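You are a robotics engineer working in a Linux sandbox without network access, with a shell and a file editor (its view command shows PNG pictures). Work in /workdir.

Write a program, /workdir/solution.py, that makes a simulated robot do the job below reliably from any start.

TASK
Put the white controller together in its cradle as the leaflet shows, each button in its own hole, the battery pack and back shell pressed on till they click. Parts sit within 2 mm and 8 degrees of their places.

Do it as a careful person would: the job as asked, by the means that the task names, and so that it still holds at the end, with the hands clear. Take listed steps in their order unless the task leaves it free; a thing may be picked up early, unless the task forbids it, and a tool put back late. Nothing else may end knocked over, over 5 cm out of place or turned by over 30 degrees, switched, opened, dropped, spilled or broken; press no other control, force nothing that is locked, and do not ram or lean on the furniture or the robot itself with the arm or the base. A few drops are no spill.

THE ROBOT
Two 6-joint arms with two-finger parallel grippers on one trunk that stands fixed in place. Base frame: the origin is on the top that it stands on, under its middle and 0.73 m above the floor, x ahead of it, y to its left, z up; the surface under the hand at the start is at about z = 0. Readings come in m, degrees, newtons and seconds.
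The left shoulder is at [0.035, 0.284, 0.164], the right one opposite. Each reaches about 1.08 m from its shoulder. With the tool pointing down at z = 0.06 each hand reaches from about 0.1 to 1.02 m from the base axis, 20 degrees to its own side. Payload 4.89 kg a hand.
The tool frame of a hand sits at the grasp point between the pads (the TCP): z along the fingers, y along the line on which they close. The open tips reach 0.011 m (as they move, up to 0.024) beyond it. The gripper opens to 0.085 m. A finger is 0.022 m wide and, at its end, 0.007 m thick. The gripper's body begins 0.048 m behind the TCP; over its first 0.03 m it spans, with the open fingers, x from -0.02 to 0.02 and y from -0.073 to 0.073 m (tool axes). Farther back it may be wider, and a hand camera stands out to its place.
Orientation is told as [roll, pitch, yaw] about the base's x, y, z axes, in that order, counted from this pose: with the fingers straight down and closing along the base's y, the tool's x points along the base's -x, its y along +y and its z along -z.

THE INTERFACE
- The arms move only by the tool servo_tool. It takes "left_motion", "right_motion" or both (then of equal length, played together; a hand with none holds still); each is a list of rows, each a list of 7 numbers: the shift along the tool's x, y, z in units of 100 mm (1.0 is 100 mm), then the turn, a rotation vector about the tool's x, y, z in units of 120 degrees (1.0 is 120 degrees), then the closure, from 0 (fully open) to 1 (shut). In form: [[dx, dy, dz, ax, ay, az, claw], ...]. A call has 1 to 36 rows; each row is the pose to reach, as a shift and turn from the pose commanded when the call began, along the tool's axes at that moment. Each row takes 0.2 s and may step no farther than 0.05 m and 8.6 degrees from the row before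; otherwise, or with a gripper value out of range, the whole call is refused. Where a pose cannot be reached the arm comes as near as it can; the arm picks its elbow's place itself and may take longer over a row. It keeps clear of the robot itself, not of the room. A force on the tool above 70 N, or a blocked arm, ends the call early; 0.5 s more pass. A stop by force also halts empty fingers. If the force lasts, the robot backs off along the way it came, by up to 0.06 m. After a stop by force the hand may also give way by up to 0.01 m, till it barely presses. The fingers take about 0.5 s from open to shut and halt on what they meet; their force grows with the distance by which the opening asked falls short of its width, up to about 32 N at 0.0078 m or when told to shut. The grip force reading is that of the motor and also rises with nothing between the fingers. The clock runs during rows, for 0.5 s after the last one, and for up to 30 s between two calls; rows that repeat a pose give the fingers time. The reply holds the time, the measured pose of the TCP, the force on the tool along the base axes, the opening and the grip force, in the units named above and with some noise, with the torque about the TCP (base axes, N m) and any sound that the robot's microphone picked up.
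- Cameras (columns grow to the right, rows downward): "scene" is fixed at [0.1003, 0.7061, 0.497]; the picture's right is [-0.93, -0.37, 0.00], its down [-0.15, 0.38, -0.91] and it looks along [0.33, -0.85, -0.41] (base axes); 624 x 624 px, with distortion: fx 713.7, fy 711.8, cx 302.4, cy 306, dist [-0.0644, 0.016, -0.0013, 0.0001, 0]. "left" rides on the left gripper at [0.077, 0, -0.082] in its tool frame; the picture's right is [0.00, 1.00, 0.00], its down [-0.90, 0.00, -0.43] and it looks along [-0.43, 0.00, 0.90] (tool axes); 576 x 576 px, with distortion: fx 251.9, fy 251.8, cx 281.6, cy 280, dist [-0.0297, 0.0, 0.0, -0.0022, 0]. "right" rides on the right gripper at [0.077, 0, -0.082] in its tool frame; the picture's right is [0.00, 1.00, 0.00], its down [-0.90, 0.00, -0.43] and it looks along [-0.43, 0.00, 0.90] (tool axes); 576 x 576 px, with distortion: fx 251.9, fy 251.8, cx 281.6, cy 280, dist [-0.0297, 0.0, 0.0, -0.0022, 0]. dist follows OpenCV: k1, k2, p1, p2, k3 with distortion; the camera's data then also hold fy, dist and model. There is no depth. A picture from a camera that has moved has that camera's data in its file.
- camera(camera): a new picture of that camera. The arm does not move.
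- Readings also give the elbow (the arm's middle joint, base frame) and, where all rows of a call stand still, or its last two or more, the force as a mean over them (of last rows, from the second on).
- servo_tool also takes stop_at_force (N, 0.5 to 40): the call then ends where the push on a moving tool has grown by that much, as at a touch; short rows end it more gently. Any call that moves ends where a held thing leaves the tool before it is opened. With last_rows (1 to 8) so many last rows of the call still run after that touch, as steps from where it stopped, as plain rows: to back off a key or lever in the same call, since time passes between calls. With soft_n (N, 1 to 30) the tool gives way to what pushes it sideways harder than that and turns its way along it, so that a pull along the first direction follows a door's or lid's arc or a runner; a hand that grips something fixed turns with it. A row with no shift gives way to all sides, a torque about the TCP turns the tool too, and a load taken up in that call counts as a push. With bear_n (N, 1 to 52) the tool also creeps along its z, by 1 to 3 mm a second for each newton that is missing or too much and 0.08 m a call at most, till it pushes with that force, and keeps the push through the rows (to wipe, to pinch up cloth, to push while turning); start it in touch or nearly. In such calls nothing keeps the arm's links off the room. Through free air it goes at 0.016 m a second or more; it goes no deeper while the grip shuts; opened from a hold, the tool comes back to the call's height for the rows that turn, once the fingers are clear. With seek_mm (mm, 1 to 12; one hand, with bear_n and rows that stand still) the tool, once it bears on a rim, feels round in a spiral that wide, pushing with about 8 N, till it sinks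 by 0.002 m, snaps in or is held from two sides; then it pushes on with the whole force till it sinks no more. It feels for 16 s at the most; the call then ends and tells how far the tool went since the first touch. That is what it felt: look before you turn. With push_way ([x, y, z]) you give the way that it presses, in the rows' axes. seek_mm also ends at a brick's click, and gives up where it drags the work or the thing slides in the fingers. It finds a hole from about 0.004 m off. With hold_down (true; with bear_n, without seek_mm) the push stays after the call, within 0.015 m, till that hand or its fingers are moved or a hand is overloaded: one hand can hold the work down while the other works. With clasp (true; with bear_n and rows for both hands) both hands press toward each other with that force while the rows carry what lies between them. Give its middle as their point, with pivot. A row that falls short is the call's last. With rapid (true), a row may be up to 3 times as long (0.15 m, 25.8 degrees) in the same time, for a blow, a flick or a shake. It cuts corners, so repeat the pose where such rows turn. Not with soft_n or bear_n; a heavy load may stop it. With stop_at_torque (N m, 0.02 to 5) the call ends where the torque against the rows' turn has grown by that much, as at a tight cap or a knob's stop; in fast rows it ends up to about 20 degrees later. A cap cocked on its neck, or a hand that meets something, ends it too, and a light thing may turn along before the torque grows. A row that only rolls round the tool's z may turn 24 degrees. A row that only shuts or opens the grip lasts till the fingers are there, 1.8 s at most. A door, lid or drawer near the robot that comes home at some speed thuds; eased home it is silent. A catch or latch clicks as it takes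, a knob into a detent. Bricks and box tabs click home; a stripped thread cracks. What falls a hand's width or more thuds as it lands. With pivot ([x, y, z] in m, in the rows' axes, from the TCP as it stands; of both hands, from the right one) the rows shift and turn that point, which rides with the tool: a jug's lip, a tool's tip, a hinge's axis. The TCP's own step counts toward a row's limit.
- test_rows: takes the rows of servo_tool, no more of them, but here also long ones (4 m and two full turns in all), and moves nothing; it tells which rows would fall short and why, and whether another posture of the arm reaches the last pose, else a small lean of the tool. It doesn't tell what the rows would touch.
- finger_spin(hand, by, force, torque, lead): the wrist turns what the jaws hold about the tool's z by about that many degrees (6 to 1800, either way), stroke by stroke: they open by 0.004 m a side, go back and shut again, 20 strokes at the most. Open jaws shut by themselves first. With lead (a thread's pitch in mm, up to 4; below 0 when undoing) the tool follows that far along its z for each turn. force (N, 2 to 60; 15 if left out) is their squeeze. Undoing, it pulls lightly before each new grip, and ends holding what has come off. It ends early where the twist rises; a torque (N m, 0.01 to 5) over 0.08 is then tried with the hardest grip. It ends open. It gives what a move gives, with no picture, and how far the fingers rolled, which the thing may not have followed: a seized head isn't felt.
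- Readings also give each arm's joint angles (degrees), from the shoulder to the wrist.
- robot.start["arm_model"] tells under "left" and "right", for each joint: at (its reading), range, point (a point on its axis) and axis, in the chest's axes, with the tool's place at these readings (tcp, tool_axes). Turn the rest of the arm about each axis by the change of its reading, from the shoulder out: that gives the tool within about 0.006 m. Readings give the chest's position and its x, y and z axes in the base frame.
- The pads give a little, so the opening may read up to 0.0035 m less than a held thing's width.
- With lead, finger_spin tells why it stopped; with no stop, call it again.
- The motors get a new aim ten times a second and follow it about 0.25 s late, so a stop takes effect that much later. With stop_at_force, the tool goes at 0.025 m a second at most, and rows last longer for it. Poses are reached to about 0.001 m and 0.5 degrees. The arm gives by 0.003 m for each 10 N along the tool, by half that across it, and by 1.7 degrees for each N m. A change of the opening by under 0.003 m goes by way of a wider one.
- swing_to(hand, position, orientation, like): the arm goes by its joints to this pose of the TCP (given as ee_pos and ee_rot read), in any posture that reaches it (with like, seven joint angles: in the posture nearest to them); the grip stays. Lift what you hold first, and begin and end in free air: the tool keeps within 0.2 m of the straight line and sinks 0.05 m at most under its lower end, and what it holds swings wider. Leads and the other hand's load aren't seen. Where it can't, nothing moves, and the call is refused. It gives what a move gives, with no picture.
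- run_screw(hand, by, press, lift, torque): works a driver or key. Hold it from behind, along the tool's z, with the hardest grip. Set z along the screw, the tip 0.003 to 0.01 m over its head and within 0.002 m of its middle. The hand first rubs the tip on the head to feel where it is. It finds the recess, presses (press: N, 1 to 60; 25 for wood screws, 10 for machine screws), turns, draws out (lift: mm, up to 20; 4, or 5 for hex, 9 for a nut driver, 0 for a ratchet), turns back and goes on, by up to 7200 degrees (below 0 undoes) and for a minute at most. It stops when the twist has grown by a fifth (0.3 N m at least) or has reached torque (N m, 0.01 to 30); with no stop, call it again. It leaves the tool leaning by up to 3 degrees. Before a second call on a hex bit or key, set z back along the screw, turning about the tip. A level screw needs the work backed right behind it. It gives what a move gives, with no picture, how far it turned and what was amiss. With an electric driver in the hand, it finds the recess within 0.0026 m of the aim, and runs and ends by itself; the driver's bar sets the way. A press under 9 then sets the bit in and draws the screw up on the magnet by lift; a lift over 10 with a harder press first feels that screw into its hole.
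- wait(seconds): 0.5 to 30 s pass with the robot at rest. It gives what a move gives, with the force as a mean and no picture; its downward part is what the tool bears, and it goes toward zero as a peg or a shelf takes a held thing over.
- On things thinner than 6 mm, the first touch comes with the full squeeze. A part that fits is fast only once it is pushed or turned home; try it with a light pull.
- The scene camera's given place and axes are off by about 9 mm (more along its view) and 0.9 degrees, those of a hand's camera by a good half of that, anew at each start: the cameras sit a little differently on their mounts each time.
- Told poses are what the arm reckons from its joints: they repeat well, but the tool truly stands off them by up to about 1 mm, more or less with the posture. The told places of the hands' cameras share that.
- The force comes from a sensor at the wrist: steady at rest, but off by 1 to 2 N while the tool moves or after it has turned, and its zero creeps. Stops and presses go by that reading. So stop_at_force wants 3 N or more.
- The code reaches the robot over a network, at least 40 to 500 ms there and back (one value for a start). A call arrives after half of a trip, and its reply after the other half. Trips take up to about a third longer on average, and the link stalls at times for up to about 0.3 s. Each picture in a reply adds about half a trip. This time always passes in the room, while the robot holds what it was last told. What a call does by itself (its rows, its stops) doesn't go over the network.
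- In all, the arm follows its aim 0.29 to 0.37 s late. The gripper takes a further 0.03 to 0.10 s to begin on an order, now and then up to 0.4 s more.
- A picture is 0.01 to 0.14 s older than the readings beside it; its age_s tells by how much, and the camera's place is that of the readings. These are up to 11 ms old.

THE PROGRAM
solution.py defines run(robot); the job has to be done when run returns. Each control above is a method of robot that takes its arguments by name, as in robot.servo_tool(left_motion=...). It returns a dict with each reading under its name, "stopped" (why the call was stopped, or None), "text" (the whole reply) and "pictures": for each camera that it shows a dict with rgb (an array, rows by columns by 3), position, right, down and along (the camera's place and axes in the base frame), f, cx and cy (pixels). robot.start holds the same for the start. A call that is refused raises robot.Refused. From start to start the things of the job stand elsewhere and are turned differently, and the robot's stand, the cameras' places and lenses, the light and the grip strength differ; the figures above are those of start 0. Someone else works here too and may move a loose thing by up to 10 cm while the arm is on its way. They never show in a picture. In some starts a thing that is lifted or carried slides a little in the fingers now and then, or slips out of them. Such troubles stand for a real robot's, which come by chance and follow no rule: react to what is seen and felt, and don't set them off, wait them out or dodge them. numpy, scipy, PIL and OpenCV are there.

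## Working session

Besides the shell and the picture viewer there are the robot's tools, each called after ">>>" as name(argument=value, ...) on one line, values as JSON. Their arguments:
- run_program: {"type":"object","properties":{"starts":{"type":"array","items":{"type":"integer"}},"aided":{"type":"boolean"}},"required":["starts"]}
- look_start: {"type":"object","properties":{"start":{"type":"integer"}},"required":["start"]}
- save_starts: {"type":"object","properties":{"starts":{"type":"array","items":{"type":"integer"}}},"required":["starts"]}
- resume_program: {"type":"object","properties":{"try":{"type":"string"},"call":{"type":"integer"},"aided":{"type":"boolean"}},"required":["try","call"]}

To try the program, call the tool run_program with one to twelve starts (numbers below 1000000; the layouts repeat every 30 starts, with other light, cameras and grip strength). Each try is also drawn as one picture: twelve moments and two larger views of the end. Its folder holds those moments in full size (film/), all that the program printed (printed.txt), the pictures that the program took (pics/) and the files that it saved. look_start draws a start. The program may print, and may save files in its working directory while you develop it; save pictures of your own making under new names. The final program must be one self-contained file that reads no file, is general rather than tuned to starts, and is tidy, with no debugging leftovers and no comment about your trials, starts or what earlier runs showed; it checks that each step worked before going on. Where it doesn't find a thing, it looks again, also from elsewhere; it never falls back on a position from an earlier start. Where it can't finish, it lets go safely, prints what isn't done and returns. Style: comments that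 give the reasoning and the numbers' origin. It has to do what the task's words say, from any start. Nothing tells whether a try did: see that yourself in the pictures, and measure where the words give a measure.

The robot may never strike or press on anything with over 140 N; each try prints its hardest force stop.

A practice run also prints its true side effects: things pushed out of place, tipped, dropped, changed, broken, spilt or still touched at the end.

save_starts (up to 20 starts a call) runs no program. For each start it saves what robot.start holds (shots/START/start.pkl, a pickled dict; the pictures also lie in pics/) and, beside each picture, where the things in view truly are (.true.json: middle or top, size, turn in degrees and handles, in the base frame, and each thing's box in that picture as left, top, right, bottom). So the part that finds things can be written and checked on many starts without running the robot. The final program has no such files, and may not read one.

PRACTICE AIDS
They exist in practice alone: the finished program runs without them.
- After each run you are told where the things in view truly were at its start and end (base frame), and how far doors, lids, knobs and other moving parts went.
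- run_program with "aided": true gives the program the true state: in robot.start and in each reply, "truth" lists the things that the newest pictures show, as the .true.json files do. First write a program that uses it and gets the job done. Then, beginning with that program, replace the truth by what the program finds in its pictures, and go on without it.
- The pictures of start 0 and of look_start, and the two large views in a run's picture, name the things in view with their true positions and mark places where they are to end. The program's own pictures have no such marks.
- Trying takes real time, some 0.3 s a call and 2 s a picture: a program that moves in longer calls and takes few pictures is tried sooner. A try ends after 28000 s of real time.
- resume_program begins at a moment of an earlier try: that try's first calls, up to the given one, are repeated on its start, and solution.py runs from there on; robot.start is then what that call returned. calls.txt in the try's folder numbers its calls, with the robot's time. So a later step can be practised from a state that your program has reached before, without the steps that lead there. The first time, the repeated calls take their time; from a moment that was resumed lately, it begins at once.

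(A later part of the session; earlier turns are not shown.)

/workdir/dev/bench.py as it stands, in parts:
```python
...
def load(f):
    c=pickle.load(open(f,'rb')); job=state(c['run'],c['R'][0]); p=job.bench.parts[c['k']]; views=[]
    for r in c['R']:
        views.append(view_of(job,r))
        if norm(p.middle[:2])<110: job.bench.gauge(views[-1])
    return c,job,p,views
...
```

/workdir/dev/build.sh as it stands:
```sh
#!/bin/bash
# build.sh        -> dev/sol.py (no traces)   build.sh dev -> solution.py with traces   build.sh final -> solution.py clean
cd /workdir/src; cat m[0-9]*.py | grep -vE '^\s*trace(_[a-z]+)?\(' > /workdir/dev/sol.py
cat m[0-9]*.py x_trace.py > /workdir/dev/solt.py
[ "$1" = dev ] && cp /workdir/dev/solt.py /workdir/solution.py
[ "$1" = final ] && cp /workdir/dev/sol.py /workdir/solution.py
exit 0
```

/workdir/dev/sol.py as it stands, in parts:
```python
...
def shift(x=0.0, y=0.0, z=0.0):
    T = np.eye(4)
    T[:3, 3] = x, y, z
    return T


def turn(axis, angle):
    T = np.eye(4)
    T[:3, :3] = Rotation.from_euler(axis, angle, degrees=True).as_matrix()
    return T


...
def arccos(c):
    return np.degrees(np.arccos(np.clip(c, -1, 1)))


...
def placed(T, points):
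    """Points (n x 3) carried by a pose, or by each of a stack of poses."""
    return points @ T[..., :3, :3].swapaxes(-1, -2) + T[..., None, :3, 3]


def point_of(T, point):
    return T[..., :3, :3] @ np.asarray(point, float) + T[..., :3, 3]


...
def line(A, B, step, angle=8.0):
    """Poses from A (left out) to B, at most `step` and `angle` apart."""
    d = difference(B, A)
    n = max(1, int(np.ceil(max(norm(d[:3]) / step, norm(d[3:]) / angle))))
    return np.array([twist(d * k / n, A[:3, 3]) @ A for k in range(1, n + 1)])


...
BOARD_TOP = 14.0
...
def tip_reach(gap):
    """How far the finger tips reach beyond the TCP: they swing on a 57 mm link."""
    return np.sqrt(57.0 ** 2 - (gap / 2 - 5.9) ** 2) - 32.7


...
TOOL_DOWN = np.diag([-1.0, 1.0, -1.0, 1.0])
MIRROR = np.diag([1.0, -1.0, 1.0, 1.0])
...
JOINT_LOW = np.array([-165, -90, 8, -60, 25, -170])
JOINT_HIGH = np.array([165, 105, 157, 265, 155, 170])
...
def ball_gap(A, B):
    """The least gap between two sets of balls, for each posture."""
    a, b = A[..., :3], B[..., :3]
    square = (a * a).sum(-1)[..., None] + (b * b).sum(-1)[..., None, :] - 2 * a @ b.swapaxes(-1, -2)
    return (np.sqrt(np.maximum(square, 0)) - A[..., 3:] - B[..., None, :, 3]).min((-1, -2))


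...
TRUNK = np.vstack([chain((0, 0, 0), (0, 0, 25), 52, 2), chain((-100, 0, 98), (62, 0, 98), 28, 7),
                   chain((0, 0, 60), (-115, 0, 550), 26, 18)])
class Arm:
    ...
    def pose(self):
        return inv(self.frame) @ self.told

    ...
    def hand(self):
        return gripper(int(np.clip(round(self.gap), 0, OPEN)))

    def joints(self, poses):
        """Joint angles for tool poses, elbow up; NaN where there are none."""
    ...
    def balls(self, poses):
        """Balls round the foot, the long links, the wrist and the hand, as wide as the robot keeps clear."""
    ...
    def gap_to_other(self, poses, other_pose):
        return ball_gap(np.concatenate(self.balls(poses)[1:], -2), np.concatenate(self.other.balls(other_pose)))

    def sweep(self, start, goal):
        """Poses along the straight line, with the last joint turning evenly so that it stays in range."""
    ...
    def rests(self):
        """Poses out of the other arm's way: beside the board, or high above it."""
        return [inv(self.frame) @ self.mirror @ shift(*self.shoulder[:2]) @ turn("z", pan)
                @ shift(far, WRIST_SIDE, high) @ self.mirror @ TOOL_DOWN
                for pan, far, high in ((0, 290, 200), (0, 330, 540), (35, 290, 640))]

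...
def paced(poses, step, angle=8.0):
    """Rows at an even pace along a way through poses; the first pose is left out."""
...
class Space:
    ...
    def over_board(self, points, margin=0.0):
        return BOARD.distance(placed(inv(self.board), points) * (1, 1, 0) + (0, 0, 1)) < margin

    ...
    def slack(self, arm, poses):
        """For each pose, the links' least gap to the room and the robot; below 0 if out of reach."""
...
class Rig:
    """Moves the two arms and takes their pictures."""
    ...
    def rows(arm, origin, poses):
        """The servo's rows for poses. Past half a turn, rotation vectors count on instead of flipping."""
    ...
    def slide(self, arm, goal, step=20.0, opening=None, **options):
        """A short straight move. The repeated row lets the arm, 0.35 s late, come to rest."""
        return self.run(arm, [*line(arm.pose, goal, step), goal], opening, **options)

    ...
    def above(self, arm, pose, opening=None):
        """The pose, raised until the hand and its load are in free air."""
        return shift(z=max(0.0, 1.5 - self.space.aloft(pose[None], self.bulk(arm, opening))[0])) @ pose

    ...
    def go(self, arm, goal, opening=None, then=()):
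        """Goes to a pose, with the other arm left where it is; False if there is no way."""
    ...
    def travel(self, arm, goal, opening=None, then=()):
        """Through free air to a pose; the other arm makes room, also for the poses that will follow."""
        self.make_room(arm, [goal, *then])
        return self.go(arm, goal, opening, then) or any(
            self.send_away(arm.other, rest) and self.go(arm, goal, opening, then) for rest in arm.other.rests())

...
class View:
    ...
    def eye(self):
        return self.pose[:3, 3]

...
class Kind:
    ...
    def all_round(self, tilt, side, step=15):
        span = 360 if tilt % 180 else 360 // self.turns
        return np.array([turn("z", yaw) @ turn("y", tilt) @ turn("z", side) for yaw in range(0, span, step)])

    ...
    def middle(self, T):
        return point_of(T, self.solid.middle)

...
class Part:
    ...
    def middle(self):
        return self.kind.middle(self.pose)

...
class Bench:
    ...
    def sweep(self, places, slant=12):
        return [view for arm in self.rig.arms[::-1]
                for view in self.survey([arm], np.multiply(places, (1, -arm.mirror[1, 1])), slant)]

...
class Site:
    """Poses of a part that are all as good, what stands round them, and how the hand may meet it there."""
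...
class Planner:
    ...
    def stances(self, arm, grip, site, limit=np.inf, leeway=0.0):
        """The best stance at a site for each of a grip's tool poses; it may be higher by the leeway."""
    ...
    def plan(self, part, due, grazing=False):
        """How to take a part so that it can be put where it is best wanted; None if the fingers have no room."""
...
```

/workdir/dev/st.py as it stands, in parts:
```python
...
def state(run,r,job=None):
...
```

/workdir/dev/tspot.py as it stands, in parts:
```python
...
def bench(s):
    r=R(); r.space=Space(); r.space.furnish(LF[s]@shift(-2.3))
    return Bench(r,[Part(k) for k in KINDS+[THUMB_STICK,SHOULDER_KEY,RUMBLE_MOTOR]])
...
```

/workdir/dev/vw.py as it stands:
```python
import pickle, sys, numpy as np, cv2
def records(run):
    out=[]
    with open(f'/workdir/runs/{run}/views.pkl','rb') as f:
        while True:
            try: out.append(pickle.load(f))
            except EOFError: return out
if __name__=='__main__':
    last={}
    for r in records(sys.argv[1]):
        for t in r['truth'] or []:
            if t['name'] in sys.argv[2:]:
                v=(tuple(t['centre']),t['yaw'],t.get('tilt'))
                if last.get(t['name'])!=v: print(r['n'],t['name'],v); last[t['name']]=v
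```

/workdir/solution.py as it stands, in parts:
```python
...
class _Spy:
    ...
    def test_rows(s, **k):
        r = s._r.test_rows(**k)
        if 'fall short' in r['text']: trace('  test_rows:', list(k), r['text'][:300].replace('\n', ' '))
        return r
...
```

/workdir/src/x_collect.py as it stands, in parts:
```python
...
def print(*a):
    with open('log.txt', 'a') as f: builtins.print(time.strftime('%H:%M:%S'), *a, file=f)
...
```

```bash
cd /workdir/dev && cat > ft.py <<'EOF'
from st import *
run='032_start113'; R=records(run); job=state(run,R[22]); rig=job.rig; sp=job.space
L,Rr=rig.arms
print([ (p.kind.name, None if p.pose is None else p.middle.round()) for p in job.bench.parts])
p=[p for p in job.bench.parts if p.kind.name=='purple button'][0]
at=point_of(inv(L.frame),(155,386,0)); print(at, p.pose[:3,3], p.middle)
p.pose=shift(*(at-p.middle)*(1,1,0))@p.pose; p.last_seen=p.middle
for a in rig.arms: a.load=None; a.told=a.frame@a.rests()[0]; a.gap=85
def terms(arm,poses):
    q=arm.joints(poses); foot,links,wrist,hand=arm.balls(poses); moving=np.concatenate([links,wrist,hand],1)
    trunk=np.c_[placed(inv(arm.frame),TRUNK[:,:3]),TRUNK[:,3]]
    return dict(q=q.round(),hand_foot=ball_gap(hand,foot),hand_links=ball_gap(hand,links),trunk=ball_gap(moving,trunk),wrist=ball_gap(wrist,np.concatenate([foot,links[:,:17]],1)),other=[arm.gap_to_other(poses,r) for r in arm.other.rests()])
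for k in range(10):
    t=time.time(); st=job.planner.plan(p,True)
    if not st: print('none'); break
    a=st.arm; up=rig.above(a,st.tool,st.opening)
    print(k,a.side,'cost %.1f'%st.cost,'lean %.0f'%arccos(-st.tool[2,2]),'slack',sp.slack(a,np.array([st.tool,up])),terms(a,np.array([st.tool,up])),'%.1f'%(time.time()-t))
    p.moves+=1; p.setbacks+=1; p.tried.append((a,st.tool))
    print('   travel',rig.travel(a,up,st.opening,[st.tool]))
    for a in rig.arms: a.load=None; a.told=a.frame@a.rests()[0]; a.gap=85
EOF
python3 ft.py; grep -n "test_rows:" ../runs/0[23]*/log.txt | cut -c1-330 | tail -30; cat ../src/x_probe.py | head -70
```

```text
[('teal button', None), ('pink button', array([-26., 152.,  23.])), ('purple button', array([-147.,  259.,    9.])), ('orange button', array([177., 167.,   7.])), ('thumb stick', array([-159.,   35.,   14.])), ('thumb stick', array([-154.,  199.,   14.])), ('cross pad', array([-92., 287.,  22.])), ('shoulder key', array([-155.,  104.,    5.])), ('shoulder key', array([-65., -98.,  20.])), ('rumble motor', array([104., 290.,  23.])), ('rumble motor', array([149.,  98.,  23.])), ('circuit board', array([117.,   0.,  28.])), ('battery pack', array([ 96., -99.,  19.])), ('back shell', array([  65., -274.,   26.]))]
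[-125.35  351.02   -0.39] [-146.69  258.83    0.1 ] [-146.69  258.83    8.9 ]
0 right cost 5.3 lean 45 slack [38.95 64.82] {'q': array([[ 60.,  52.,  72., 120.,  45.,  84.],
       [ 60.,  48.,  71., 115.,  45.,  84.]]), 'hand_foot': array([641.83, 646.16]), 'hand_links': array([64.82, 64.82]), 'trunk': array([ 96.47, 102.54]), 'wrist': array([281.02, 281.02]), 'other': [array([-50.85, -52.77]), array([ 9.21, 15.78]), array([17.25, 24.99])]} 1.9
   travel True
1 right cost 7.3 lean 45 slack [38.95 64.82] {'q': array([[ 60.,  52.,  72., 120.,  45.,  84.],
       [ 60.,  48.,  71., 115.,  45.,  84.]]), 'hand_foot': array([641.83, 646.16]), 'hand_links': array([64.82, 64.82]), 'trunk': array([ 96.47, 102.54]), 'wrist': array([281.02, 281.02]), 'other': [array([-50.85, -52.77]), array([ 9.21, 15.78]), array([17.25, 24.99])]} 0.9
   travel True
2 right cost 9.3 lean 45 slack [38.95 64.82] {'q': array([[ 60.,  52.,  72., 120.,  45.,  84.],
       [ 60.,  48.,  71., 115.,  45.,  84.]]), 'hand_foot': array([641.83, 646.16]), 'hand_links': array([64.82, 64.82]), 'trunk': array([ 96.47, 102.54]), 'wrist': array([281.02, 281.02]), 'other': [array([-50.85, -52.77]), array([ 9.21, 15.78]), array([17.25, 24.99])]} 0.9
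   travel True
3 right cost 11.3 lean 45 slack [38.95 64.82] {'q': array([[ 60.,  52.,  72., 120.,  45.,  84.],
       [ 60.,  48.,  71., 115.,  45.,  84.]]), 'hand_foot': array([641.83, 646.16]), 'hand_links': array([64.82, 64.82]), 'trunk': array([ 96.47, 102.54]), 'wrist': array([281.02, 281.02]), 'other': [array([-50.85, -52.77]), array([ 9.21, 15.78]), array([17.25, 24.99])]} 1.0
   travel True
4 right cost 13.3 lean 45 slack [38.95 64.82] {'q': array([[ 60.,  52.,  72., 120.,  45.,  84.],
       [ 60.,  48.,  71., 115.,  45.,  84.]]), 'hand_foot': array([641.83, 646.16]), 'hand_links': array([64.82, 64.82]), 'trunk': array([ 96.47, 102.54]), 'wrist': array([281.02, 281.02]), 'other': [array([-50.85, -52.77]), array([ 9.21, 15.78]), array([17.25, 24.99])]} 1.0
   travel True
5 right cost 15.3 lean 45 slack [38.95 64.82] {'q': array([[ 60.,  52.,  72., 120.,  45.,  84.],
       [ 60.,  48.,  71., 115.,  45.,  84.]]), 'hand_foot': array([641.83, 646.16]), 'hand_links': array([64.82, 64.82]), 'trunk': array([ 96.47, 102.54]), 'wrist': array([281.02, 281.02]), 'other': [array([-50.85, -52.77]), array([ 9.21, 15.78]), array([17.25, 24.99])]} 1.0
   travel True
6 right cost 17.3 lean 45 slack [38.95 64.82] {'q': array([[ 60.,  52.,  72., 120.,  45.,  84.],
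       [ 60.,  48.,  71., 115.,  45.,  84.]]), 'hand_foot': array([641.83, 646.16]), 'hand_links': array([64.82, 64.82]), 'trunk': array([ 96.47, 102.54]), 'wrist': array([281.02, 281.02]), 'other': [array([-50.85, -52.77]), array([ 9.21, 15.78]), array([17.25, 24.99])]} 3.1
   travel True
7 right cost 19.3 lean 45 slack [38.95 64.82] {'q': array([[ 60.,  52.,  72., 120.,  45.,  84.],
       [ 60.,  48.,  71., 115.,  45.,  84.]]), 'hand_foot': array([641.83, 646.16]), 'hand_links': array([64.82, 64.82]), 'trunk': array([ 96.47, 102.54]), 'wrist': array([281.02, 281.02]), 'other': [array([-50.85, -52.77]), array([ 9.21, 15.78]), array([17.25, 24.99])]} 3.2
   travel True
8 right cost 21.3 lean 45 slack [38.95 64.82] {'q': array([[ 60.,  52.,  72., 120.,  45.,  84.],
       [ 60.,  48.,  71., 115.,  45.,  84.]]), 'hand_foot': array([641.83, 646.16]), 'hand_links': array([64.82, 64.82]), 'trunk': array([ 96.47, 102.54]), 'wrist': array([281.02, 281.02]), 'other': [array([-50.85, -52.77]), array([ 9.21, 15.78]), array([17.25, 24.99])]} 3.3
   travel True
9 right cost 23.3 lean 45 slack [38.95 64.82] {'q': array([[ 60.,  52.,  72., 120.,  45.,  84.],
       [ 60.,  48.,  71., 115.,  45.,  84.]]), 'hand_foot': array([641.83, 646.16]), 'hand_links': array([64.82, 64.82]), 'trunk': array([ 96.47, 102.54]), 'wrist': array([281.02, 281.02]), 'other': [array([-50.85, -52.77]), array([ 9.21, 15.78]), array([17.25, 24.99])]} 3.4
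   travel True
../runs/028_start106/log.txt:589: 956/1482   test_rows: ['right_motion'] right hand would fall short: row 1, 2, 3, 4, 5, 6, 7, 8, 9, 10, 11, 12, 13 (row 1: the arm would meet the other arm; short by 0.002 m and 5.0 degrees; another posture of the arm reaches the last pose)
../runs/028_start55/log.txt:153: 295/ 577   test_rows: ['left_motion'] left hand would fall short: row 15, 16 (row 15: the arm would meet the robot's body; short by 0.013 m and 1.0 degrees; no clear posture reaches the last pose from here; it does with the tool turned by [0.0, 12.0, 9.0] degrees about the base axes)
../runs/028_start55/log.txt:154: 295/ 577   test_rows: ['left_motion'] left hand would fall short: row 25, 26 (row 25: the arm would meet the robot's body; short by 0.01 m and 4.0 degrees; no clear posture reaches the last pose from here; it does with the tool turned by [0.0, 12.0, 9.0] degrees about the base axes)
../runs/028_start55/log.txt:155: 295/ 578   test_rows: ['left_motion'] left hand would fall short: row 25, 26 (row 25: the arm would meet the robot's body; short by 0.012 m and 2.0 degrees; no clear posture reaches the last pose from here; it does with the tool turned by [0.0, 12.0, 9.0] degrees about the base axes)
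../runs/028_start55/log.txt:156: 298/ 580   test_rows: ['left_motion'] left hand would fall short: row 15, 16 (row 15: the arm would meet the robot's body; short by 0.013 m and 1.0 degrees; no clear posture reaches the last pose from here; it does with the tool turned by [0.0, 12.0, 9.0] degrees about the base axes)
../runs/028_start55/log.txt:157: 298/ 581   test_rows: ['left_motion'] left hand would fall short: row 25, 26 (row 25: the arm would meet the robot's body; short by 0.01 m and 4.0 degrees; no clear posture reaches the last pose from here; it does with the tool turned by [0.0, 12.0, 9.0] degrees about the base axes)
../runs/028_start55/log.txt:158: 298/ 581   test_rows: ['left_motion'] left hand would fall short: row 25, 26 (row 25: the arm would meet the robot's body; short by 0.012 m and 2.0 degrees; no clear posture reaches the last pose from here; it does with the tool turned by [0.0, 12.0, 9.0] degrees about the base axes)
../runs/028_start55/log.txt:159: 301/ 585   test_rows: ['left_motion'] left hand would fall short: row 15, 16 (row 15: the arm would meet the robot's body; short by 0.013 m and 1.0 degrees; no clear posture reaches the last pose from here; it does with the tool turned by [0.0, 12.0, 9.0] degrees about the base axes)
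../runs/028_start55/log.txt:160: 301/ 585   test_rows: ['left_motion'] left hand would fall short: row 25, 26 (row 25: the arm would meet the robot's body; short by 0.01 m and 4.0 degrees; no clear posture reaches the last pose from here; it does with the tool turned by [0.0, 12.0, 9.0] degrees about the base axes)
../runs/028_start55/log.txt:161: 301/ 586   test_rows: ['left_motion'] left hand would fall short: row 25, 26 (row 25: the arm would meet the robot's body; short by 0.012 m and 2.0 degrees; no clear posture reaches the last pose from here; it does with the tool turned by [0.0, 12.0, 9.0] degrees about the base axes)
../runs/028_start55/log.txt:162: 305/ 591   test_rows: ['left_motion'] left hand would fall short: row 15, 16 (row 15: the arm would meet the robot's body; short by 0.013 m and 1.0 degrees; no clear posture reaches the last pose from here; it does with the tool turned by [0.0, 12.0, 9.0] degrees about the base axes)
../runs/028_start55/log.txt:163: 305/ 591   test_rows: ['left_motion'] left hand would fall short: row 25, 26 (row 25: the arm would meet the robot's body; short by 0.01 m and 4.0 degrees; no clear posture reaches the last pose from here; it does with the tool turned by [0.0, 12.0, 9.0] degrees about the base axes)
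../runs/028_start55/log.txt:164: 305/ 592   test_rows: ['left_motion'] left hand would fall short: row 25, 26 (row 25: the arm would meet the robot's body; short by 0.011 m and 1.0 degrees; no clear posture reaches the last pose from here; it does with the tool turned by [0.0, 12.0, 9.0] degrees about the base axes)
../runs/028_start55/log.txt:219: 417/ 757   test_rows: ['left_motion'] left hand would fall short: row 29, 30, 31, 32, 33, 34, 35, 36 (row 29: the arm would meet the robot's body; short by 0.001 m and 8.0 degrees; another posture of the arm reaches the last pose)
../runs/028_start85/log.txt:174: 335/ 593   test_rows: ['left_motion'] left hand would fall short: row 13, 14 (row 13: the arm would meet the robot's body; short by 0.015 m and 5.0 degrees; no clear posture reaches the last pose from here; it does with the tool turned by [0.0, 24.0, 18.0] degrees about the base axes)
../runs/028_start85/log.txt:175: 335/ 593   test_rows: ['left_motion'] left hand would fall short: row 13, 14 (row 13: the arm would meet the robot's body; short by 0.014 m and 4.0 degrees; no clear posture reaches the last pose from here; it does with the tool turned by [0.0, 24.0, 18.0] degrees about the base axes)
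../runs/028_start85/log.txt:176: 335/ 593   test_rows: ['left_motion'] left hand would fall short: row 13, 14 (row 13: the arm would meet the robot's body; short by 0.015 m and 1.0 degrees; no clear posture reaches the last pose from here; it does with the tool turned by [0.0, 24.0, 18.0] degrees about the base axes)
../runs/028_start85/log.txt:177: 338/ 597   test_rows: ['left_motion'] left hand would fall short: row 13, 14 (row 13: the arm would meet the robot's body; short by 0.015 m and 5.0 degrees; no clear posture reaches the last pose from here; it does with the tool turned by [0.0, 24.0, 18.0] degrees about the base axes)
../runs/028_start85/log.txt:178: 338/ 597   test_rows: ['left_motion'] left hand would fall short: row 13, 14 (row 13: the arm would meet the robot's body; short by 0.014 m and 4.0 degrees; no clear posture reaches the last pose from here; it does with the tool turned by [0.0, 24.0, 18.0] degrees about the base axes)
../runs/028_start85/log.txt:179: 338/ 597   test_rows: ['left_motion'] left hand would fall short: row 13, 14 (row 13: the arm would meet the robot's body; short by 0.015 m and 1.0 degrees; no clear posture reaches the last pose from here; it does with the tool turned by [0.0, 24.0, 18.0] degrees about the base axes)
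../runs/028_start85/log.txt:180: 341/ 600   test_rows: ['left_motion'] left hand would fall short: row 13, 14 (row 13: the arm would meet the robot's body; short by 0.015 m and 5.0 degrees; no clear posture reaches the last pose from here; it does with the tool turned by [0.0, 24.0, 18.0] degrees about the base axes)
../runs/028_start85/log.txt:181: 341/ 601   test_rows: ['left_motion'] left hand would fall short: row 13, 14 (row 13: the arm would meet the robot's body; short by 0.014 m and 4.0 degrees; no clear posture reaches the last pose from here; it does with the tool turned by [0.0, 24.0, 18.0] degrees about the base axes)
../runs/028_start85/log.txt:182: 341/ 601   test_rows: ['left_motion'] left hand would fall short: row 13, 14 (row 13: the arm would meet the robot's body; short by 0.015 m and 1.0 degrees; no clear posture reaches the last pose from here; it does with the tool turned by [0.0, 24.0, 18.0] degrees about the base axes)
../runs/028_start85/log.txt:183: 344/ 603   test_rows: ['left_motion'] left hand would fall short: row 13, 14 (row 13: the arm would meet the robot's body; short by 0.015 m and 5.0 degrees; no clear posture reaches the last pose from here; it does with the tool turned by [0.0, 24.0, 18.0] degrees about the base axes)
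../runs/028_start85/log.txt:184: 344/ 603   test_rows: ['left_motion'] left hand would fall short: row 13, 14 (row 13: the arm would meet the robot's body; short by 0.014 m and 4.0 degrees; no clear posture reaches the last pose from here; it does with the tool turned by [0.0, 24.0, 18.0] degrees about the base axes)
../runs/028_start85/log.txt:185: 344/ 603   test_rows: ['left_motion'] left hand would fall short: row 13, 14 (row 13: the arm would meet the robot's body; short by 0.015 m and 1.0 degrees; no clear posture reaches the last pose from here; it does with the tool turned by [0.0, 24.0, 18.0] degrees about the base axes)
../runs/028_start91/log.txt:504: 833/1381   test_rows: ['right_motion'] right hand would fall short: row 2, 3 (row 2: the arm would meet the other arm; short by 0.005 m and 2.0 degrees; no clear posture reaches the last pose from here; it does with the tool turned by [15.0, 0.0, 0.0] degrees about the base axes)
../runs/028_start91/log.txt:505: 833/1382   test_rows: ['right_motion'] right hand would fall short: row 2, 3 (row 2: the arm would meet the other arm; short by 0.007 m and 3.0 degrees; no clear posture reaches the last pose from here; it does with the tool turned by [15.0, 0.0, 0.0] degrees about the base axes)
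../runs/028_start91/log.txt:506: 833/1382   test_rows: ['right_motion'] right hand would fall short: row 5, 6 (row 5: the arm would meet the other arm; short by 0.021 m and 4.0 degrees; no clear posture reaches the last pose from here; it does with the tool turned by [15.0, 0.0, 0.0] degrees about the base axes)
../runs/029_start92/log.txt:492: 784/1347   test_rows: ['right_motion'] right hand would fall short: row 1, 2, 3, 4, 5, 6, 7, 8, 9, 10, 11, 12, 13 (row 1: the arm would meet the other arm; short by 0.003 m and 7.0 degrees; another posture of the arm reaches the last pose)


import pickle, time
def run(robot):
    rig = Rig(robot)
    rnd = np.random.default_rng(int(robot.start['left_ee_pos'][0] * 1e4))
    for arm in rig.arms:
        rig.slide(arm, shift(z=max(0, 340 - arm.pose[2, 3])) @ arm.pose, 40)
        rig.travel(arm, arm.mirror @ shift(350, -286, 340) @ arm.mirror @ TOOL_DOWN)
        rig.slide(arm, arm.rests()[0], 40)
    out = []
    t0 = time.time()
    while time.time() - t0 < 150:
        arm = rig.arms[rnd.integers(2)]
        mode = rnd.choice(3, p=[.55, .2, .25])
        p = [rnd.uniform((80, -440, 20), (300, -180, 110)), rnd.uniform((40, -130, 20), (130, 130, 110)), rnd.uniform((80, 150, 20), (380, 380, 110))][mode]
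        G = arm.mirror @ shift(*p) @ turn('z', rnd.uniform(0, 360)) @ turn('y', rnd.uniform(-50, 50)) @ arm.mirror @ TOOL_DOWN
        w = arm.sweep(arm.pose, G)
        if w is None: continue
        q = arm.joints(np.array(w))
        if not ((q > JOINT_LOW) & (q < JOINT_HIGH)).all(): continue
        P = paced([arm.pose] + w, norm(G[:3, 3] - arm.pose[:3, 3]) / 35, 99)
        rows = [[*(difference(inv(arm.pose) @ T, np.eye(4)) / (100, 100, 100, 120, 120, 120)).tolist(), 0.] for T in P]
        r = robot.test_rows(**{arm.side + '_motion': rows})
        out.append((arm.side, mode, P, arm.other.pose, r['text']))
    pickle.dump(out, open('probe.pkl', 'wb'))
    print(len(out))
```

```bash
cd /workdir/dev && cat ../src/m5_kinds.py && grep -n "BOARD\b" ../src/m1_shapes.py; sed -n 395,430p ../runs/031_start113/calls.txt | tr '\n' ';'
```

```text
# ------------------------------------------------------------------------- parts

def colour(hues=(-190, 190), saturations=(0.25, 9), levels=(-9, 9)):
    return hues, saturations, levels


# The limits lie midway between the materials' measured tones.
WOOD, FELT = colour((-75, -35), (0.17, 0.62)), colour((-166, -135), (0.25, 0.58))
PINK, PURPLE, BLUE, TEAL = colour((-25, 35)), colour((35, 82)), colour((92, 166)), colour((168, 196))
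ORANGE, YELLOW, BRASS = colour((-71, -25), (0.6, 9)), colour((-100, -71), (0.5, 9)), colour((-122, -66), (0.58, 9))
GREEN, NEUTRAL = colour((-160, -130), (0.55, 9)), colour(saturations=(-1, 0.2))
BLACK, GREY, STEEL, WHITE = (colour(saturations=(-1, most), levels=levels) for most, levels in
                             ((0.19, (-9, -0.7)), (0.17, (-1.5, 0.05)), (0.22, (-0.9, 9)), (0.14, (-0.6, 9))))


def levelled(up):
    """The least turn that makes a direction point up."""
    axis = np.cross(up, (0, 0, 1)) if abs(up[2]) < 1 - 1e-9 else np.array([1.0, 0, 0])
    return twist(np.r_[0, 0, 0, unit(axis) * arccos(up[2])])


def spread(*axes):
    """All combinations of values along some axes, each given as (span to either side, count) or as 0."""
    return np.array(list(product(*(np.linspace(-axis[0], *axis) if axis else [0.0] for axis in axes))))


def pinch(axis, middle, size, yaw=0.0, price=0.0):
    """Two opposite faces that the pads can take, as the box between them; a round piece's faces are lines."""
    R = {"x": turn("z", 90), "y": np.eye(4), "z": turn("x", 90)}[axis]
    return turn("z", yaw) @ shift(*middle) @ R, abs(np.array(size) @ R[:3, :3]), price


class Grip:
    """One pinch, taken from one direction: tool poses in the part's frame, deeper or more aside, and their costs."""

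    def __init__(self, width, tools, costs):
        self.width, self.tools, self.costs = width, tools, costs


def within_pad(points, width):
    """How far points of the tool frame lie inside the pads' outline, whose corners are rounded by 4 mm."""
    out = np.stack([abs(points[..., 0]) - 7, points[..., 2] - tip_reach(width) + 4], -1)
    return 4 - norm(np.maximum(out, 0), axis=-1) - np.minimum(out.max(-1), 0)


@dataclass(eq=False)
class Kind:
    """A sort of part."""

    name: str
    solid: Solid
    colours: dict  # each with the share of the part's picture that it takes up
    pinches: list
    seats: list
    entry: float  # how far above its seat it meets its guides
    drop: float  # from how far above its seat the guides take it home
    turns: int = 1  # in how many turns about its z it is the same
    axis: int = None  # the axis about which it is round
    rests: tuple = ()  # (tilt, side) of each way in which it lies on a flat top, besides upright
    sides: tuple = ()  # to which sides it may lean on an edge
    tilts: tuple = (25, 55, 110, 150)  # and by about which angles
    twins: tuple = ()  # rotation vectors after which it looks much the same
    presses: tuple = ()  # points on its top on which it is pressed till it clicks
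    least_agreement: float = 0.2  # how much of its colours must show where it is taken to be

    def all_round(self, tilt, side, step=15):
        span = 360 if tilt % 180 else 360 // self.turns
        return np.array([turn("z", yaw) @ turn("y", tilt) @ turn("z", side) for yaw in range(0, span, step)])

    @cached_property
    def resting(self):
        return [self.all_round(*rest) for rest in [(0, 0), *self.rests]]

    @cached_property
    def leaning(self):
        return [self.all_round(tilt, side) for tilt in self.tilts for side in self.sides]

    @cached_property
    def tumbled(self):
        """Like `leaning` but closer together, for a part that has fallen among other things."""
        sides = range(0, 360 // self.turns, 30) if self.axis is None else (0,)
        return [self.all_round(tilt, side) for tilt in range(10, 60 if self.large else 180, 20) for side in sides]

    @cached_property
    def alike(self):
        return np.array([turn("z", 360 * k / self.turns) for k in range(self.turns)])

    @cached_property
    def skin(self):
        return self.solid.skin(np.clip(self.solid.radius / 12, 1.5, 4.0))

    @property
    def large(self):
        return self.solid.radius > 40

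    def middle(self, T):
        return point_of(T, self.solid.middle)

    def twins_of(self, T):
        return [T @ twist(np.r_[0.0, 0, 0, twin], self.solid.middle) for twin in self.twins]

    def apart(self, A, B):
        """The distance and the angle between two poses, as far as its shape tells them apart."""
        if self.axis is None:
            angle = angle_between(A @ self.alike, B).min()
        else:
            angle = arccos((A @ self.alike)[:, :3, self.axis] @ B[:3, self.axis]).min()
        return norm(self.middle(A) - self.middle(B)), angle

    def unspun(self, T, like):
        """A round part's pose, spun about its axis to be like another: pictures don't show that spin."""
        spin = np.zeros(6)
        if self.axis is not None:
            spin[3 + self.axis] = difference(like, T)[3:] @ T[:3, self.axis]
        return T @ twist(spin, self.solid.middle)

    @cached_property
    def grips(self):
        grips = []
        for (frame, (wide, width, high), price), swing, half in product(self.pinches, range(0, 360, 15), (0, 180)):
            offsets = spread((16, 9), 0, (6, 13))
            tools = frame @ turn("y", swing) @ turn("z", half) @ shift(z=-tip_reach(width))
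            tools = np.array([tools @ shift(*offset) for offset in offsets])
            faces = placed(inv(tools) @ frame, spread((wide / 2, 9), 0, (high / 2, 9)))
            hold = within_pad(faces, width).max(1)
            skin = placed(inv(tools), self.skin)
            fouled = ((abs(skin[..., 1]) > width / 2 + 0.6) & (within_pad(skin, width) > -0.7)).any(1)
            costs = price + 1.2 * np.maximum(0, 5.5 - hold) ** 1.5 + 0.05 * hold + 0.1 * abs(offsets[:, 0])
            good = [k for k in np.argsort(costs) if hold[k] > 2.9 and not fouled[k]]  # the tips are rounded
            if good:
                grips.append(Grip(width, tools[good], costs[good]))
        return grips


OVER = ((180, 0, 0), (0, 180, 0), (0, 0, 180))
BUTTONS = [Kind(name + " button", BUTTON, {tone: 0.8},
                [pinch("y", (0, 0, 13.6), (0, 12.4, 8)), pinch("y", (0, 0, 5.4), (0, 9.7, 8)),
                 pinch("z", (0, 0, 8.8), (4, 4, 17.6))],
                [shift(*hole, 26.5)], entry=9.5, drop=5.5, turns=24, axis=2,
                rests=((90, 0), (81, 0), (180, 0)), sides=(0,), twins=OVER[:1])
           for (name, hole), tone in zip(BUTTON_HOLES.items(), (TEAL, PINK, PURPLE, ORANGE))]
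THUMB_STICK = Kind("thumb stick", STICK, {BLACK: 0.9},
                   [pinch("y", (0, 0, 23.8), (0, 11, 8.6)), pinch("y", (0, 0, 2.6), (0, 17, 2.8)),
                    pinch("z", (0, 0, 14.05), (7, 7, 28.1))],
                   [shift(*hole, 16.3) for hole in STICK_HOLES], entry=18, drop=7, turns=24, axis=2,
                   rests=((77, 0), (129, 0), (180, 0)), sides=(0,))
CROSS_PAD = Kind("cross pad", CROSS, {GREY: 0.9},
                 [pinch("y", (0, 0, 13.8), (0, 12, 8.3), yaw) for yaw in (0, 22.5, 45, 67.5)]
                 + [pinch("y", (0, 0, 4.7), (8, 23.4, 7.3)), pinch("z", (0, 0, 9), (7, 7, 18))],
                 [shift(*CROSS_HOLE, 26.7)], entry=8.5, drop=4, turns=4,
                 rests=((66, 0), (64, 45), (180, 0)), sides=(0, 45), twins=[(0, 0, a) for a in range(15, 90, 15)])
SHOULDER_KEY = Kind("shoulder key", KEY, {BLUE: 0.8},
                    [pinch("x", (3.25, 0, 6.9), (8.9, 29, 11.5)), pinch("z", (3.2, 0, 6.35), (7, 27, 12.7)),
                     pinch("y", (0, 0, 6.7), (2.4, 35, 12)), pinch("y", (4.5, 0, 6.9), (6.5, 29, 11.5))],
                    [shift(41.3, y, FLOOR) for y in (48, -48)], entry=14, drop=5,
                    rests=((90, 0), (90, 180), (180, 0)), sides=range(0, 360, 60), twins=OVER)
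RUMBLE_MOTOR = Kind("rumble motor", MOTOR, {BRASS: 0.3, STEEL: 0.45},
                    [pinch("y", (0, 0, 9), (18, 18, 0)), pinch("x", (0, 0, 9), (27, 10, 10))],
                    [shift(-47, y, FLOOR) for y in (56, -56)], entry=8, drop=4.5, turns=2, axis=0,
                    rests=((90, 0),), sides=(0,))
CIRCUIT_BOARD = Kind("circuit board", CIRCUIT, {GREEN: 0.6},
                     [pinch("x", (19, 0, 6.3), (13, 14, 9.4)),
                      pinch("y", (19, 0, 6.3), (13, 14, 9.4), price=12)],  # held this way it droops
                     [shift(5, 0, 45.5)], entry=7, drop=2, sides=range(0, 360, 60), tilts=(18,), twins=OVER[2:])
BATTERY_PACK = Kind("battery pack", BATTERY, {YELLOW: 0.8},
                    [pinch(axis, (0, 0, 5), (30, 46, 10)) for axis in "xy"],
                    [shift(-1, 0, 47.5)], entry=3.5, drop=1, turns=2,
                    rests=((90, 0), (180, 0)), sides=range(0, 180, 45), twins=OVER[:1],
                    presses=((0, 0, 10), (0, 12, 10), (0, -12, 10)))
BACK_SHELL = Kind("back shell", BACK, {WHITE: 0.9},
                  [pinch(axis, (-1, 0, 17.8), (40, 56, 6.8)) for axis in "xy"],
                  [shift(0, 0, RIM)], entry=5.5, drop=2, sides=range(0, 360, 60), tilts=(18,), twins=OVER[2:],
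                  presses=((-5, 0, 23.7), (-7, 58, 14.4), (-7, -58, 14.4), (34, 0, 14.4)),
                  least_agreement=0.6)  # the filled front shell has its outline and is up to half white
WORK_BOARD = Kind("work board", Solid(box((-115, 165), (-320, 320), (BOARD_TOP - 0.1, BOARD_TOP))), {FELT: 1.0},
                  pinches=[], seats=[], entry=0, drop=0)
# Steps 2 to 7 of the leaflet; step 1, the front shell in the cradle, is done.
STEPS = [BUTTONS, [THUMB_STICK, CROSS_PAD], [SHOULDER_KEY, RUMBLE_MOTOR], [CIRCUIT_BOARD], [BATTERY_PACK], [BACK_SHELL]]
68:BOARD = Solid(box((-115, 165), (-320, 320), (0, BOARD_TOP)))
395 729.0 s camera;396 729.5 s test_rows;397 735.2 s servo_tool;398 738.1 s servo_tool;399 738.3 s camera;400 740.0 s test_rows;401 745.6 s servo_tool;402 749.2 s servo_tool;403 749.3 s test_rows;404 749.5 s test_rows;405 749.6 s test_rows;406 752.8 s servo_tool;407 755.4 s servo_tool;408 755.6 s test_rows;409 755.8 s test_rows;410 755.9 s test_rows;411 758.1 s servo_tool;412 758.2 s test_rows;413 758.4 s test_rows;414 758.5 s test_rows;415 762.2 s servo_tool;416 762.5 s camera;417 764.8 s servo_tool;418 764.9 s camera;419 768.4 s servo_tool;420 768.5 s camera;421 769.1 s test_rows;422 774.6 s servo_tool;423 777.6 s servo_tool;424 777.8 s camera;425 779.6 s test_rows;426 785.3 s servo_tool;427 788.9 s servo_tool;428 789.0 s test_rows;429 789.1 s test_rows;430 789.2 s test_rows;
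```

```bash
cd /workdir/dev && cat > fs.py <<'EOF'
from st import *
run='032_start113'; R=records(run); job=state(run,R[22]); rig=job.rig; sp=job.space
L,Rr=rig.arms
for p in job.bench.parts: p.pose=None; p.in_hand=None; p.seat=None
p=job.bench.parts[int(sys.argv[1])]; k=p.kind; rest=int(sys.argv[2]); print(k.name)
tilt,side=[(0,0),*k.rests][rest]; rng=np.random.default_rng(0)
ys=np.arange(480,-1,-30)
print('     '+' '.join('%5d'%y for y in ys))
for x in range(215,50,-20):
    row=[]
    for y in ys:
        for a in rig.arms: a.load=None; a.told=a.frame@a.rests()[0]; a.gap=85
        at=point_of(inv(L.frame),(x,y,0))
        T=k.all_round(tilt,side,10); T=T[rng.integers(len(T))]@shift(*-k.solid.middle)
        on=sp.over_board(at[None]).any()
        T=shift(*at[:2],on*BOARD_TOP-placed(T,k.solid.corners)[:,2].min())@T
        P=placed(T,k.skin)
        if norm((x-35,y-284))<78+k.solid.radius or norm((x,y))<52+k.solid.radius or (not on and sp.over_board(P).any()): row.append('     '); continue
        p.pose=T; p.last_seen=p.middle
        relief=sp.relief(p); here=Site(p.pose@k.alike,relief)
        s=''
        for a in rig.arms:
            c=min(t.cost for g in k.grips for t in job.planner.stances(a,g,here))
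            s+=('%2d'%c if np.isfinite(c) else ' -')+'/'
        row.append(s[:-1])
    print('%4d '%x+' '.join(row),flush=True)
EOF
time python3 fs.py 2 0
```

```text
purple button
       480   450   420   390   360   330   300   270   240   210   180   150   120    90    60    30     0
 215  2/ 1  2/ 1  2/ 1  2/ 1        1/ 0  1/ 0  1/ 0  1/ 0  0/ 0  0/ 0  0/ 0  0/ 0  -/ -  0/ 0  0/ 0  -/ -
 195  2/ 1  2/ 1  2/ 1  2/ 1        1/ 0  1/ 0  1/ 0  1/ 0  0/ 0  0/ 0  0/ 0  0/ 0  0/ 0  0/ 0  0/ 0  0/ 0
 175  3/ 3  4/ 2  4/ 1  4/ 1        2/ 0  1/ 0  1/ 0  1/ 0  1/ 0  0/ 0  0/ 0  0/ 0  0/ 0  0/ 0  0/ 0  0/ 0
 155  4/ -  5/ -  -/ -  -/ 5  4/ 1  3/ 1  4/ 1  4/ 1  2/ 1  1/ 0  0/ 0  0/ 0  0/ 0  0/ 0  0/ 0  0/ 0  1/ 1
 135  -/ -  -/ -  -/ -  -/ -  -/ -  4/ 1  2/ 1  2/ 0  1/ 0  1/ 0  1/ 0  0/ 0  0/ 0  0/ 0  0/ 0  1/ 1  1/ 1
 115  -/ -  -/ -  -/ -  -/ -  -/ -  4/ 3              1/ 0  1/ 0  1/ 0  0/ 0  0/ 0  0/ 0  1/ 1  1/ 1  2/ 2
  95  -/ -  -/ -  -/ -  -/ -  -/ -                          1/ 0  1/ 0  0/ 0  0/ 0  0/ 0  1/ 1  2/ 2  -/ -
  75  -/ -  -/ -  -/ -  -/ -                                      1/ 0  0/ 0  0/ 0  0/ 1  1/ 1  -/ -  -/ -
  55  -/ -  -/ -  -/ -  -/ -                                      1/ 0  0/ 0  0/ 1  0/ 1  -/ 2            
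real	1m8.404s
user	1m7.477s
sys	0m0.177s
```

```bash
cd /workdir/dev && cat > ft2.py <<'EOF'
from st import *
run='032_start113'; R=records(run); job=state(run,R[22]); rig=job.rig; sp=job.space
L,Rr=rig.arms; print(L.shoulder)
def terms(arm,poses):
    q=arm.joints(poses); foot,links,wrist,hand=arm.balls(poses); moving=np.concatenate([links,wrist,hand],1)
    trunk=np.c_[placed(inv(arm.frame),TRUNK[:,:3]),TRUNK[:,3]]
    upper = np.concatenate([links[:, 8:], wrist, hand[:, :4]], 1)
    return 'q %s hf %.0f hl %.0f tr %.0f wr %.0f low %.0f other %s'%(q[0].round(),ball_gap(hand,foot)[0],ball_gap(hand,links)[0],ball_gap(moving,trunk)[0],ball_gap(wrist,np.concatenate([foot,links[:,:17]],1))[0],(upper[..., 2] - upper[..., 3]).min()-54,[int(np.nan_to_num(arm.gap_to_other(poses,r)[0])) for r in arm.other.rests()])
at=point_of(inv(L.frame),(155,386,12))
for a in rig.arms:
  out=[]
  for yaw,lean in product(range(0,360,15),(-60,-45,-30,-15,0,15,30,45,60)):
    T=(shift(*at)@turn('z',yaw)@turn('y',lean)@TOOL_DOWN@shift(z=-tip_reach(12)))[None]
    s=sp.slack(a,T)[0]; g=max(a.gap_to_other(T,r)[0] for r in a.other.rests())
    if s>-10: out.append((-min(s,g),a.side,yaw,lean,round(s),round(sp.slack(a,shift(z=54)@T)[0]),terms(a,T)))
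  for o in sorted(out)[:10]: print(*o[1:])
EOF
python3 ft2.py; python3 - <<'EOF'
import pickle,glob
print(sorted((round(pickle.load(open(f,'rb'))['arm_model']['left']['point'][0][1]*1000),round(pickle.load(open(f,'rb'))['arm_model']['left']['point'][0][0]*1000),f.split('/')[-2]) for f in glob.glob('/workdir/runs/03*/start.pkl')+glob.glob('/workdir/runs/02[89]*/start.pkl')))
EOF
```

```text
[  60. -420.  164.]
left 165 -45 23 8 q [-11.  -6. 151. 103. 108. 161.] hf 23 hl 43 tr 177 wr 80 low 39 other [389, 389, 321]
left 150 -45 21 11 q [ -1.  -6. 151. 105. 112. 157.] hf 21 hl 42 tr 173 wr 77 low 39 other [386, 386, 335]
left 180 -45 17 3 q [-21.  -7. 151. 101. 105. 165.] hf 17 hl 38 tr 187 wr 78 low 39 other [398, 398, 311]
left 135 -45 13 9 q [  8.  -7. 152. 107. 115. 152.] hf 13 hl 40 tr 174 wr 69 low 39 other [388, 388, 356]
left 315 45 12 9 q [  8.  -7. 152. 107. 115. -28.] hf 13 hl 12 tr 174 wr 69 low 39 other [388, 388, 356]
left 330 45 10 11 q [ -1.  -6. 151. 105. 112. -23.] hf 21 hl 10 tr 173 wr 77 low 39 other [386, 386, 335]
left 165 -30 9 -16 q [-18. -28. 158. 105. 106. 151.] hf 15 hl 10 tr 134 wr 30 low 67 other [371, 372, 354]
left 150 -30 7 -16 q [ -9. -27. 159. 107. 109. 144.] hf 14 hl 10 tr 155 wr 27 low 67 other [389, 389, 388]
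left 180 -30 5 -21 q [-27. -29. 158. 102. 103. 156.] hf 10 hl 5 tr 115 wr 30 low 67 other [351, 347, 322]
left 195 -45 5 -3 q [-32.  -9. 152. 100. 102. 168.] hf 5 hl 30 tr 203 wr 72 low 39 other [413, 413, 303]
right 165 -45 39 65 q [  60.   56.   62.  103.   47. -110.] hf 651 hl 65 tr 91 wr 281 low 39 other [-63, 22, 22]
right 150 -45 39 65 q [ 60.  51.  75. 126.  45. -90.] hf 638 hl 65 tr 99 wr 281 low 39 other [-42, 21, 21]
right 345 45 39 65 q [ 60.  56.  62. 103.  47.  70.] hf 651 hl 65 tr 91 wr 281 low 39 other [-63, 12, 19]
right 330 45 39 65 q [ 60.  51.  75. 126.  45.  90.] hf 638 hl 65 tr 99 wr 281 low 39 other [-42, 10, 19]
right 0 45 39 66 q [62. 63. 44. 82. 51. 53.] hf 667 hl 66 tr 75 wr 281 low 39 other [-48, 13, 17]
right 180 -45 39 66 q [  62.   63.   44.   82.   51. -127.] hf 667 hl 66 tr 75 wr 281 low 39 other [-48, 17, 17]
right 165 -30 67 67 q [  64.   53.   63.  109.   61. -102.] hf 653 hl 67 tr 76 wr 281 low 67 other [-47, 15, 15]
right 150 -30 67 67 q [ 64.  49.  72. 124.  60. -85.] hf 645 hl 67 tr 79 wr 281 low 67 other [-16, 13, 13]
right 135 -45 39 65 q [ 60.  49.  85. 149.  47. -69.] hf 600 hl 65 tr 101 wr 281 low 39 other [-14, 12, 12]
right 315 45 39 65 q [ 60.  49.  85. 149.  47. 111.] hf 600 hl 65 tr 101 wr 281 low 39 other [-14, 6, 12]
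[(420, 60, '028_start101'), (420, 60, '028_start106'), (420, 60, '028_start107'), (420, 60, '028_start55'), (420, 60, '028_start85'), (420, 60, '028_start91'), (420, 60, '028_start98'), (420, 60, '029_start90'), (420, 60, '029_start92'), (420, 60, '029_start93'), (420, 60, '029_start94'), (420, 60, '029_start95'), (420, 60, '029_start96'), (420, 60, '029_start97'), (420, 60, '030_start100'), (420, 60, '030_start102'), (420, 60, '030_start103'), (420, 60, '030_start104'), (420, 60, '030_start105'), (420, 60, '030_start108'), (420, 60, '030_start99'), (420, 60, '032_start113')]
```

```bash
cd /workdir && cat > src/x_probe2.py <<'EOF'


import pickle, time
def run(robot):
    rig = Rig(robot); L, R = rig.arms; sp = rig.space
    for arm in rig.arms:
        rig.slide(arm, shift(z=max(0, 340 - arm.pose[2, 3])) @ arm.pose, 40)
        rig.travel(arm, arm.mirror @ shift(350, -286, 340) @ arm.mirror @ TOOL_DOWN)
        rig.slide(arm, arm.rests()[0], 40, opening=24)
    out = []; rnd = np.random.default_rng(0)
    def probe(arm, n, mode):
        while n:
            r, a = rnd.uniform(86, 135), np.radians(rnd.uniform(-85, 40))
            p = point_of(MIRROR if mode[0] == 'R' else np.eye(4), (60 + r * np.cos(a), 420 + r * np.sin(a), 10))
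            yaw, lean = rnd.uniform(0, 360), rnd.uniform(-30, 58)
            G = shift(*p) @ turn('z', yaw) @ turn('y', lean) @ TOOL_DOWN @ shift(z=-tip_reach(12))
            U = shift(z=50) @ G
            q = arm.joints(np.array([G, U]))
            if not ((q > JOINT_LOW - 6) & (q < JOINT_HIGH + 6)).all(): continue
            foot, links, wrist, hand = arm.balls(G[None])
            if min(ball_gap(hand, np.concatenate([foot, links], 1))[0], arm.gap_to_other(G[None], arm.other.pose)[0]) < -15: continue
            w = arm.sweep(arm.pose, U)
            if w is None: continue
            P = np.array([*paced([arm.pose] + w, norm(U[:3, 3] - arm.pose[:3, 3]) / 29, 99), *line(U, G, 10.1)])
            t = robot.test_rows(**rig.rows(arm, arm.pose, P))['text']
            out.append((arm.side, mode, P, arm.other.pose, t, (r, np.degrees(a), yaw, lean))); n -= 1
    probe(L, 250, 'L0'); probe(R, 100, 'R0')
    for k in (1, 2):
        print(rig.go(L, L.rests()[k])); probe(R, 120, 'L%d' % k)
    pickle.dump(out, open('probe.pkl', 'wb')); pickle.dump({k: v for k, v in robot.start.items() if k != 'pictures'}, open('start.pkl', 'wb'))
    print(len(out))
EOF
dev/build.sh; cat dev/sol.py src/x_probe2.py > solution.py; python3 -c "import solution"; python3 -c "
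import pickle; print(pickle.load(open('runs/032_start113/start.pkl','rb'))['arm_model']['left'])"
```

```text
{'at': [-39.15, -8.13, 0.0, 100.66, 92.55, 89.99, -39.17], 'range': [[-170.0, 170.0], [-95.0, 112.0], [0.0, 0.0], [2.0, 164.0], [-66.0, 273.0], [-170.0, 170.0], [-175.0, 175.0]], 'point': [[0.06, 0.42, 0.0], [0.1471, 0.313, 0.0], [0.1471, 0.313, 0.0], [0.0178, 0.3766, 0.4208], [0.3215, 0.6239, 0.4034], [0.4017, 0.5254, 0.4034], [0.4793, 0.5885, 0.3035]], 'axis': [[0.0, 0.0, -1.0], [-0.6313, 0.7756, 0.0], [0.0, 0.0, 0.0], [-0.6313, 0.7756, 0.0], [0.6313, -0.7756, 0.0], [0.7756, 0.6313, 0.0003], [-0.0004, 0.0, 1.0]], 'slides': [False, False, False, False, False, False, False], 'tcp': [0.4794, 0.5885, 0.1614], 'tool_axes': [[-1.0, 0.0004, -0.0004], [0.0004, 1.0, 0.0], [0.0004, 0.0, -1.0]]}
```

>>> run_program(starts=[113], aided=true)

```text
start 113: the program ran to its end; ended at 92 s after 598 calls; force stops 0; side effects: none; picture: runs/033_start113/film.png
truly, at the start (base frame, m): orange button middle [0.458, 0.202, 0.006], turned -87.0 degrees; teal button middle [0.328, 0.282, 0.023], turned 139.0 degrees; purple button middle [0.133, 0.294, 0.009], turned 179.0 degrees; pink button middle [0.254, 0.187, 0.023], turned 82.0 degrees; thumb stick middle [0.126, 0.234, 0.014], turned 148.0 degrees; thumb stick middle [0.121, 0.07, 0.014], turned 162.0 degrees; cross pad middle [0.188, 0.322, 0.023], turned -156.0 degrees; rumble motor middle [0.429, 0.133, 0.023], turned 131.0 degrees; rumble motor middle [0.384, 0.325, 0.023], turned -157.0 degrees; shoulder key middle [0.125, 0.14, 0.006], turned 120.0 degrees; shoulder key middle [0.214, -0.063, 0.02], turned 31.0 degrees; circuit board middle [0.397, 0.035, 0.029], turned -90.0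 degrees; battery pack middle [0.376, -0.064, 0.019], turned -15.0 degrees; back shell middle [0.344, -0.238, 0.026], turned 81.0 degrees; controller leaflet middle [0.58, 0.035, 0.133], turned -90.0 degrees; front shell middle [0.266, 0.035, 0.041], turned -90.0 degrees
truly, at the end (base frame, m): orange button middle [0.458, 0.202, 0.006], turned -87.0 degrees; teal button middle [0.328, 0.282, 0.023], turned 139.0 degrees; purple button middle [0.133, 0.294, 0.009], turned 179.0 degrees; pink button middle [0.254, 0.187, 0.023], turned 82.0 degrees; thumb stick middle [0.126, 0.234, 0.014], turned 148.0 degrees; thumb stick middle [0.121, 0.07, 0.014], turned 162.0 degrees; cross pad middle [0.188, 0.322, 0.023], turned -156.0 degrees; rumble motor middle [0.429, 0.133, 0.023], turned 131.0 degrees; rumble motor middle [0.384, 0.325, 0.023], turned -157.0 degrees; shoulder key middle [0.125, 0.14, 0.006], turned 120.0 degrees; shoulder key middle [0.214, -0.063, 0.02], turned 31.0 degrees; circuit board middle [0.397, 0.035, 0.029], turned -90.0 degrees; battery pack middle [0.376, -0.064, 0.019], turned -15.0 degrees; back shell middle [0.344, -0.238, 0.026], turned 81.0 degrees; front shell middle [0.266, 0.035, 0.041], turned -90.0 degrees; green work board middle [0.305, 0.035, 0.019], turned -90.0 degrees
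True
True
590
```

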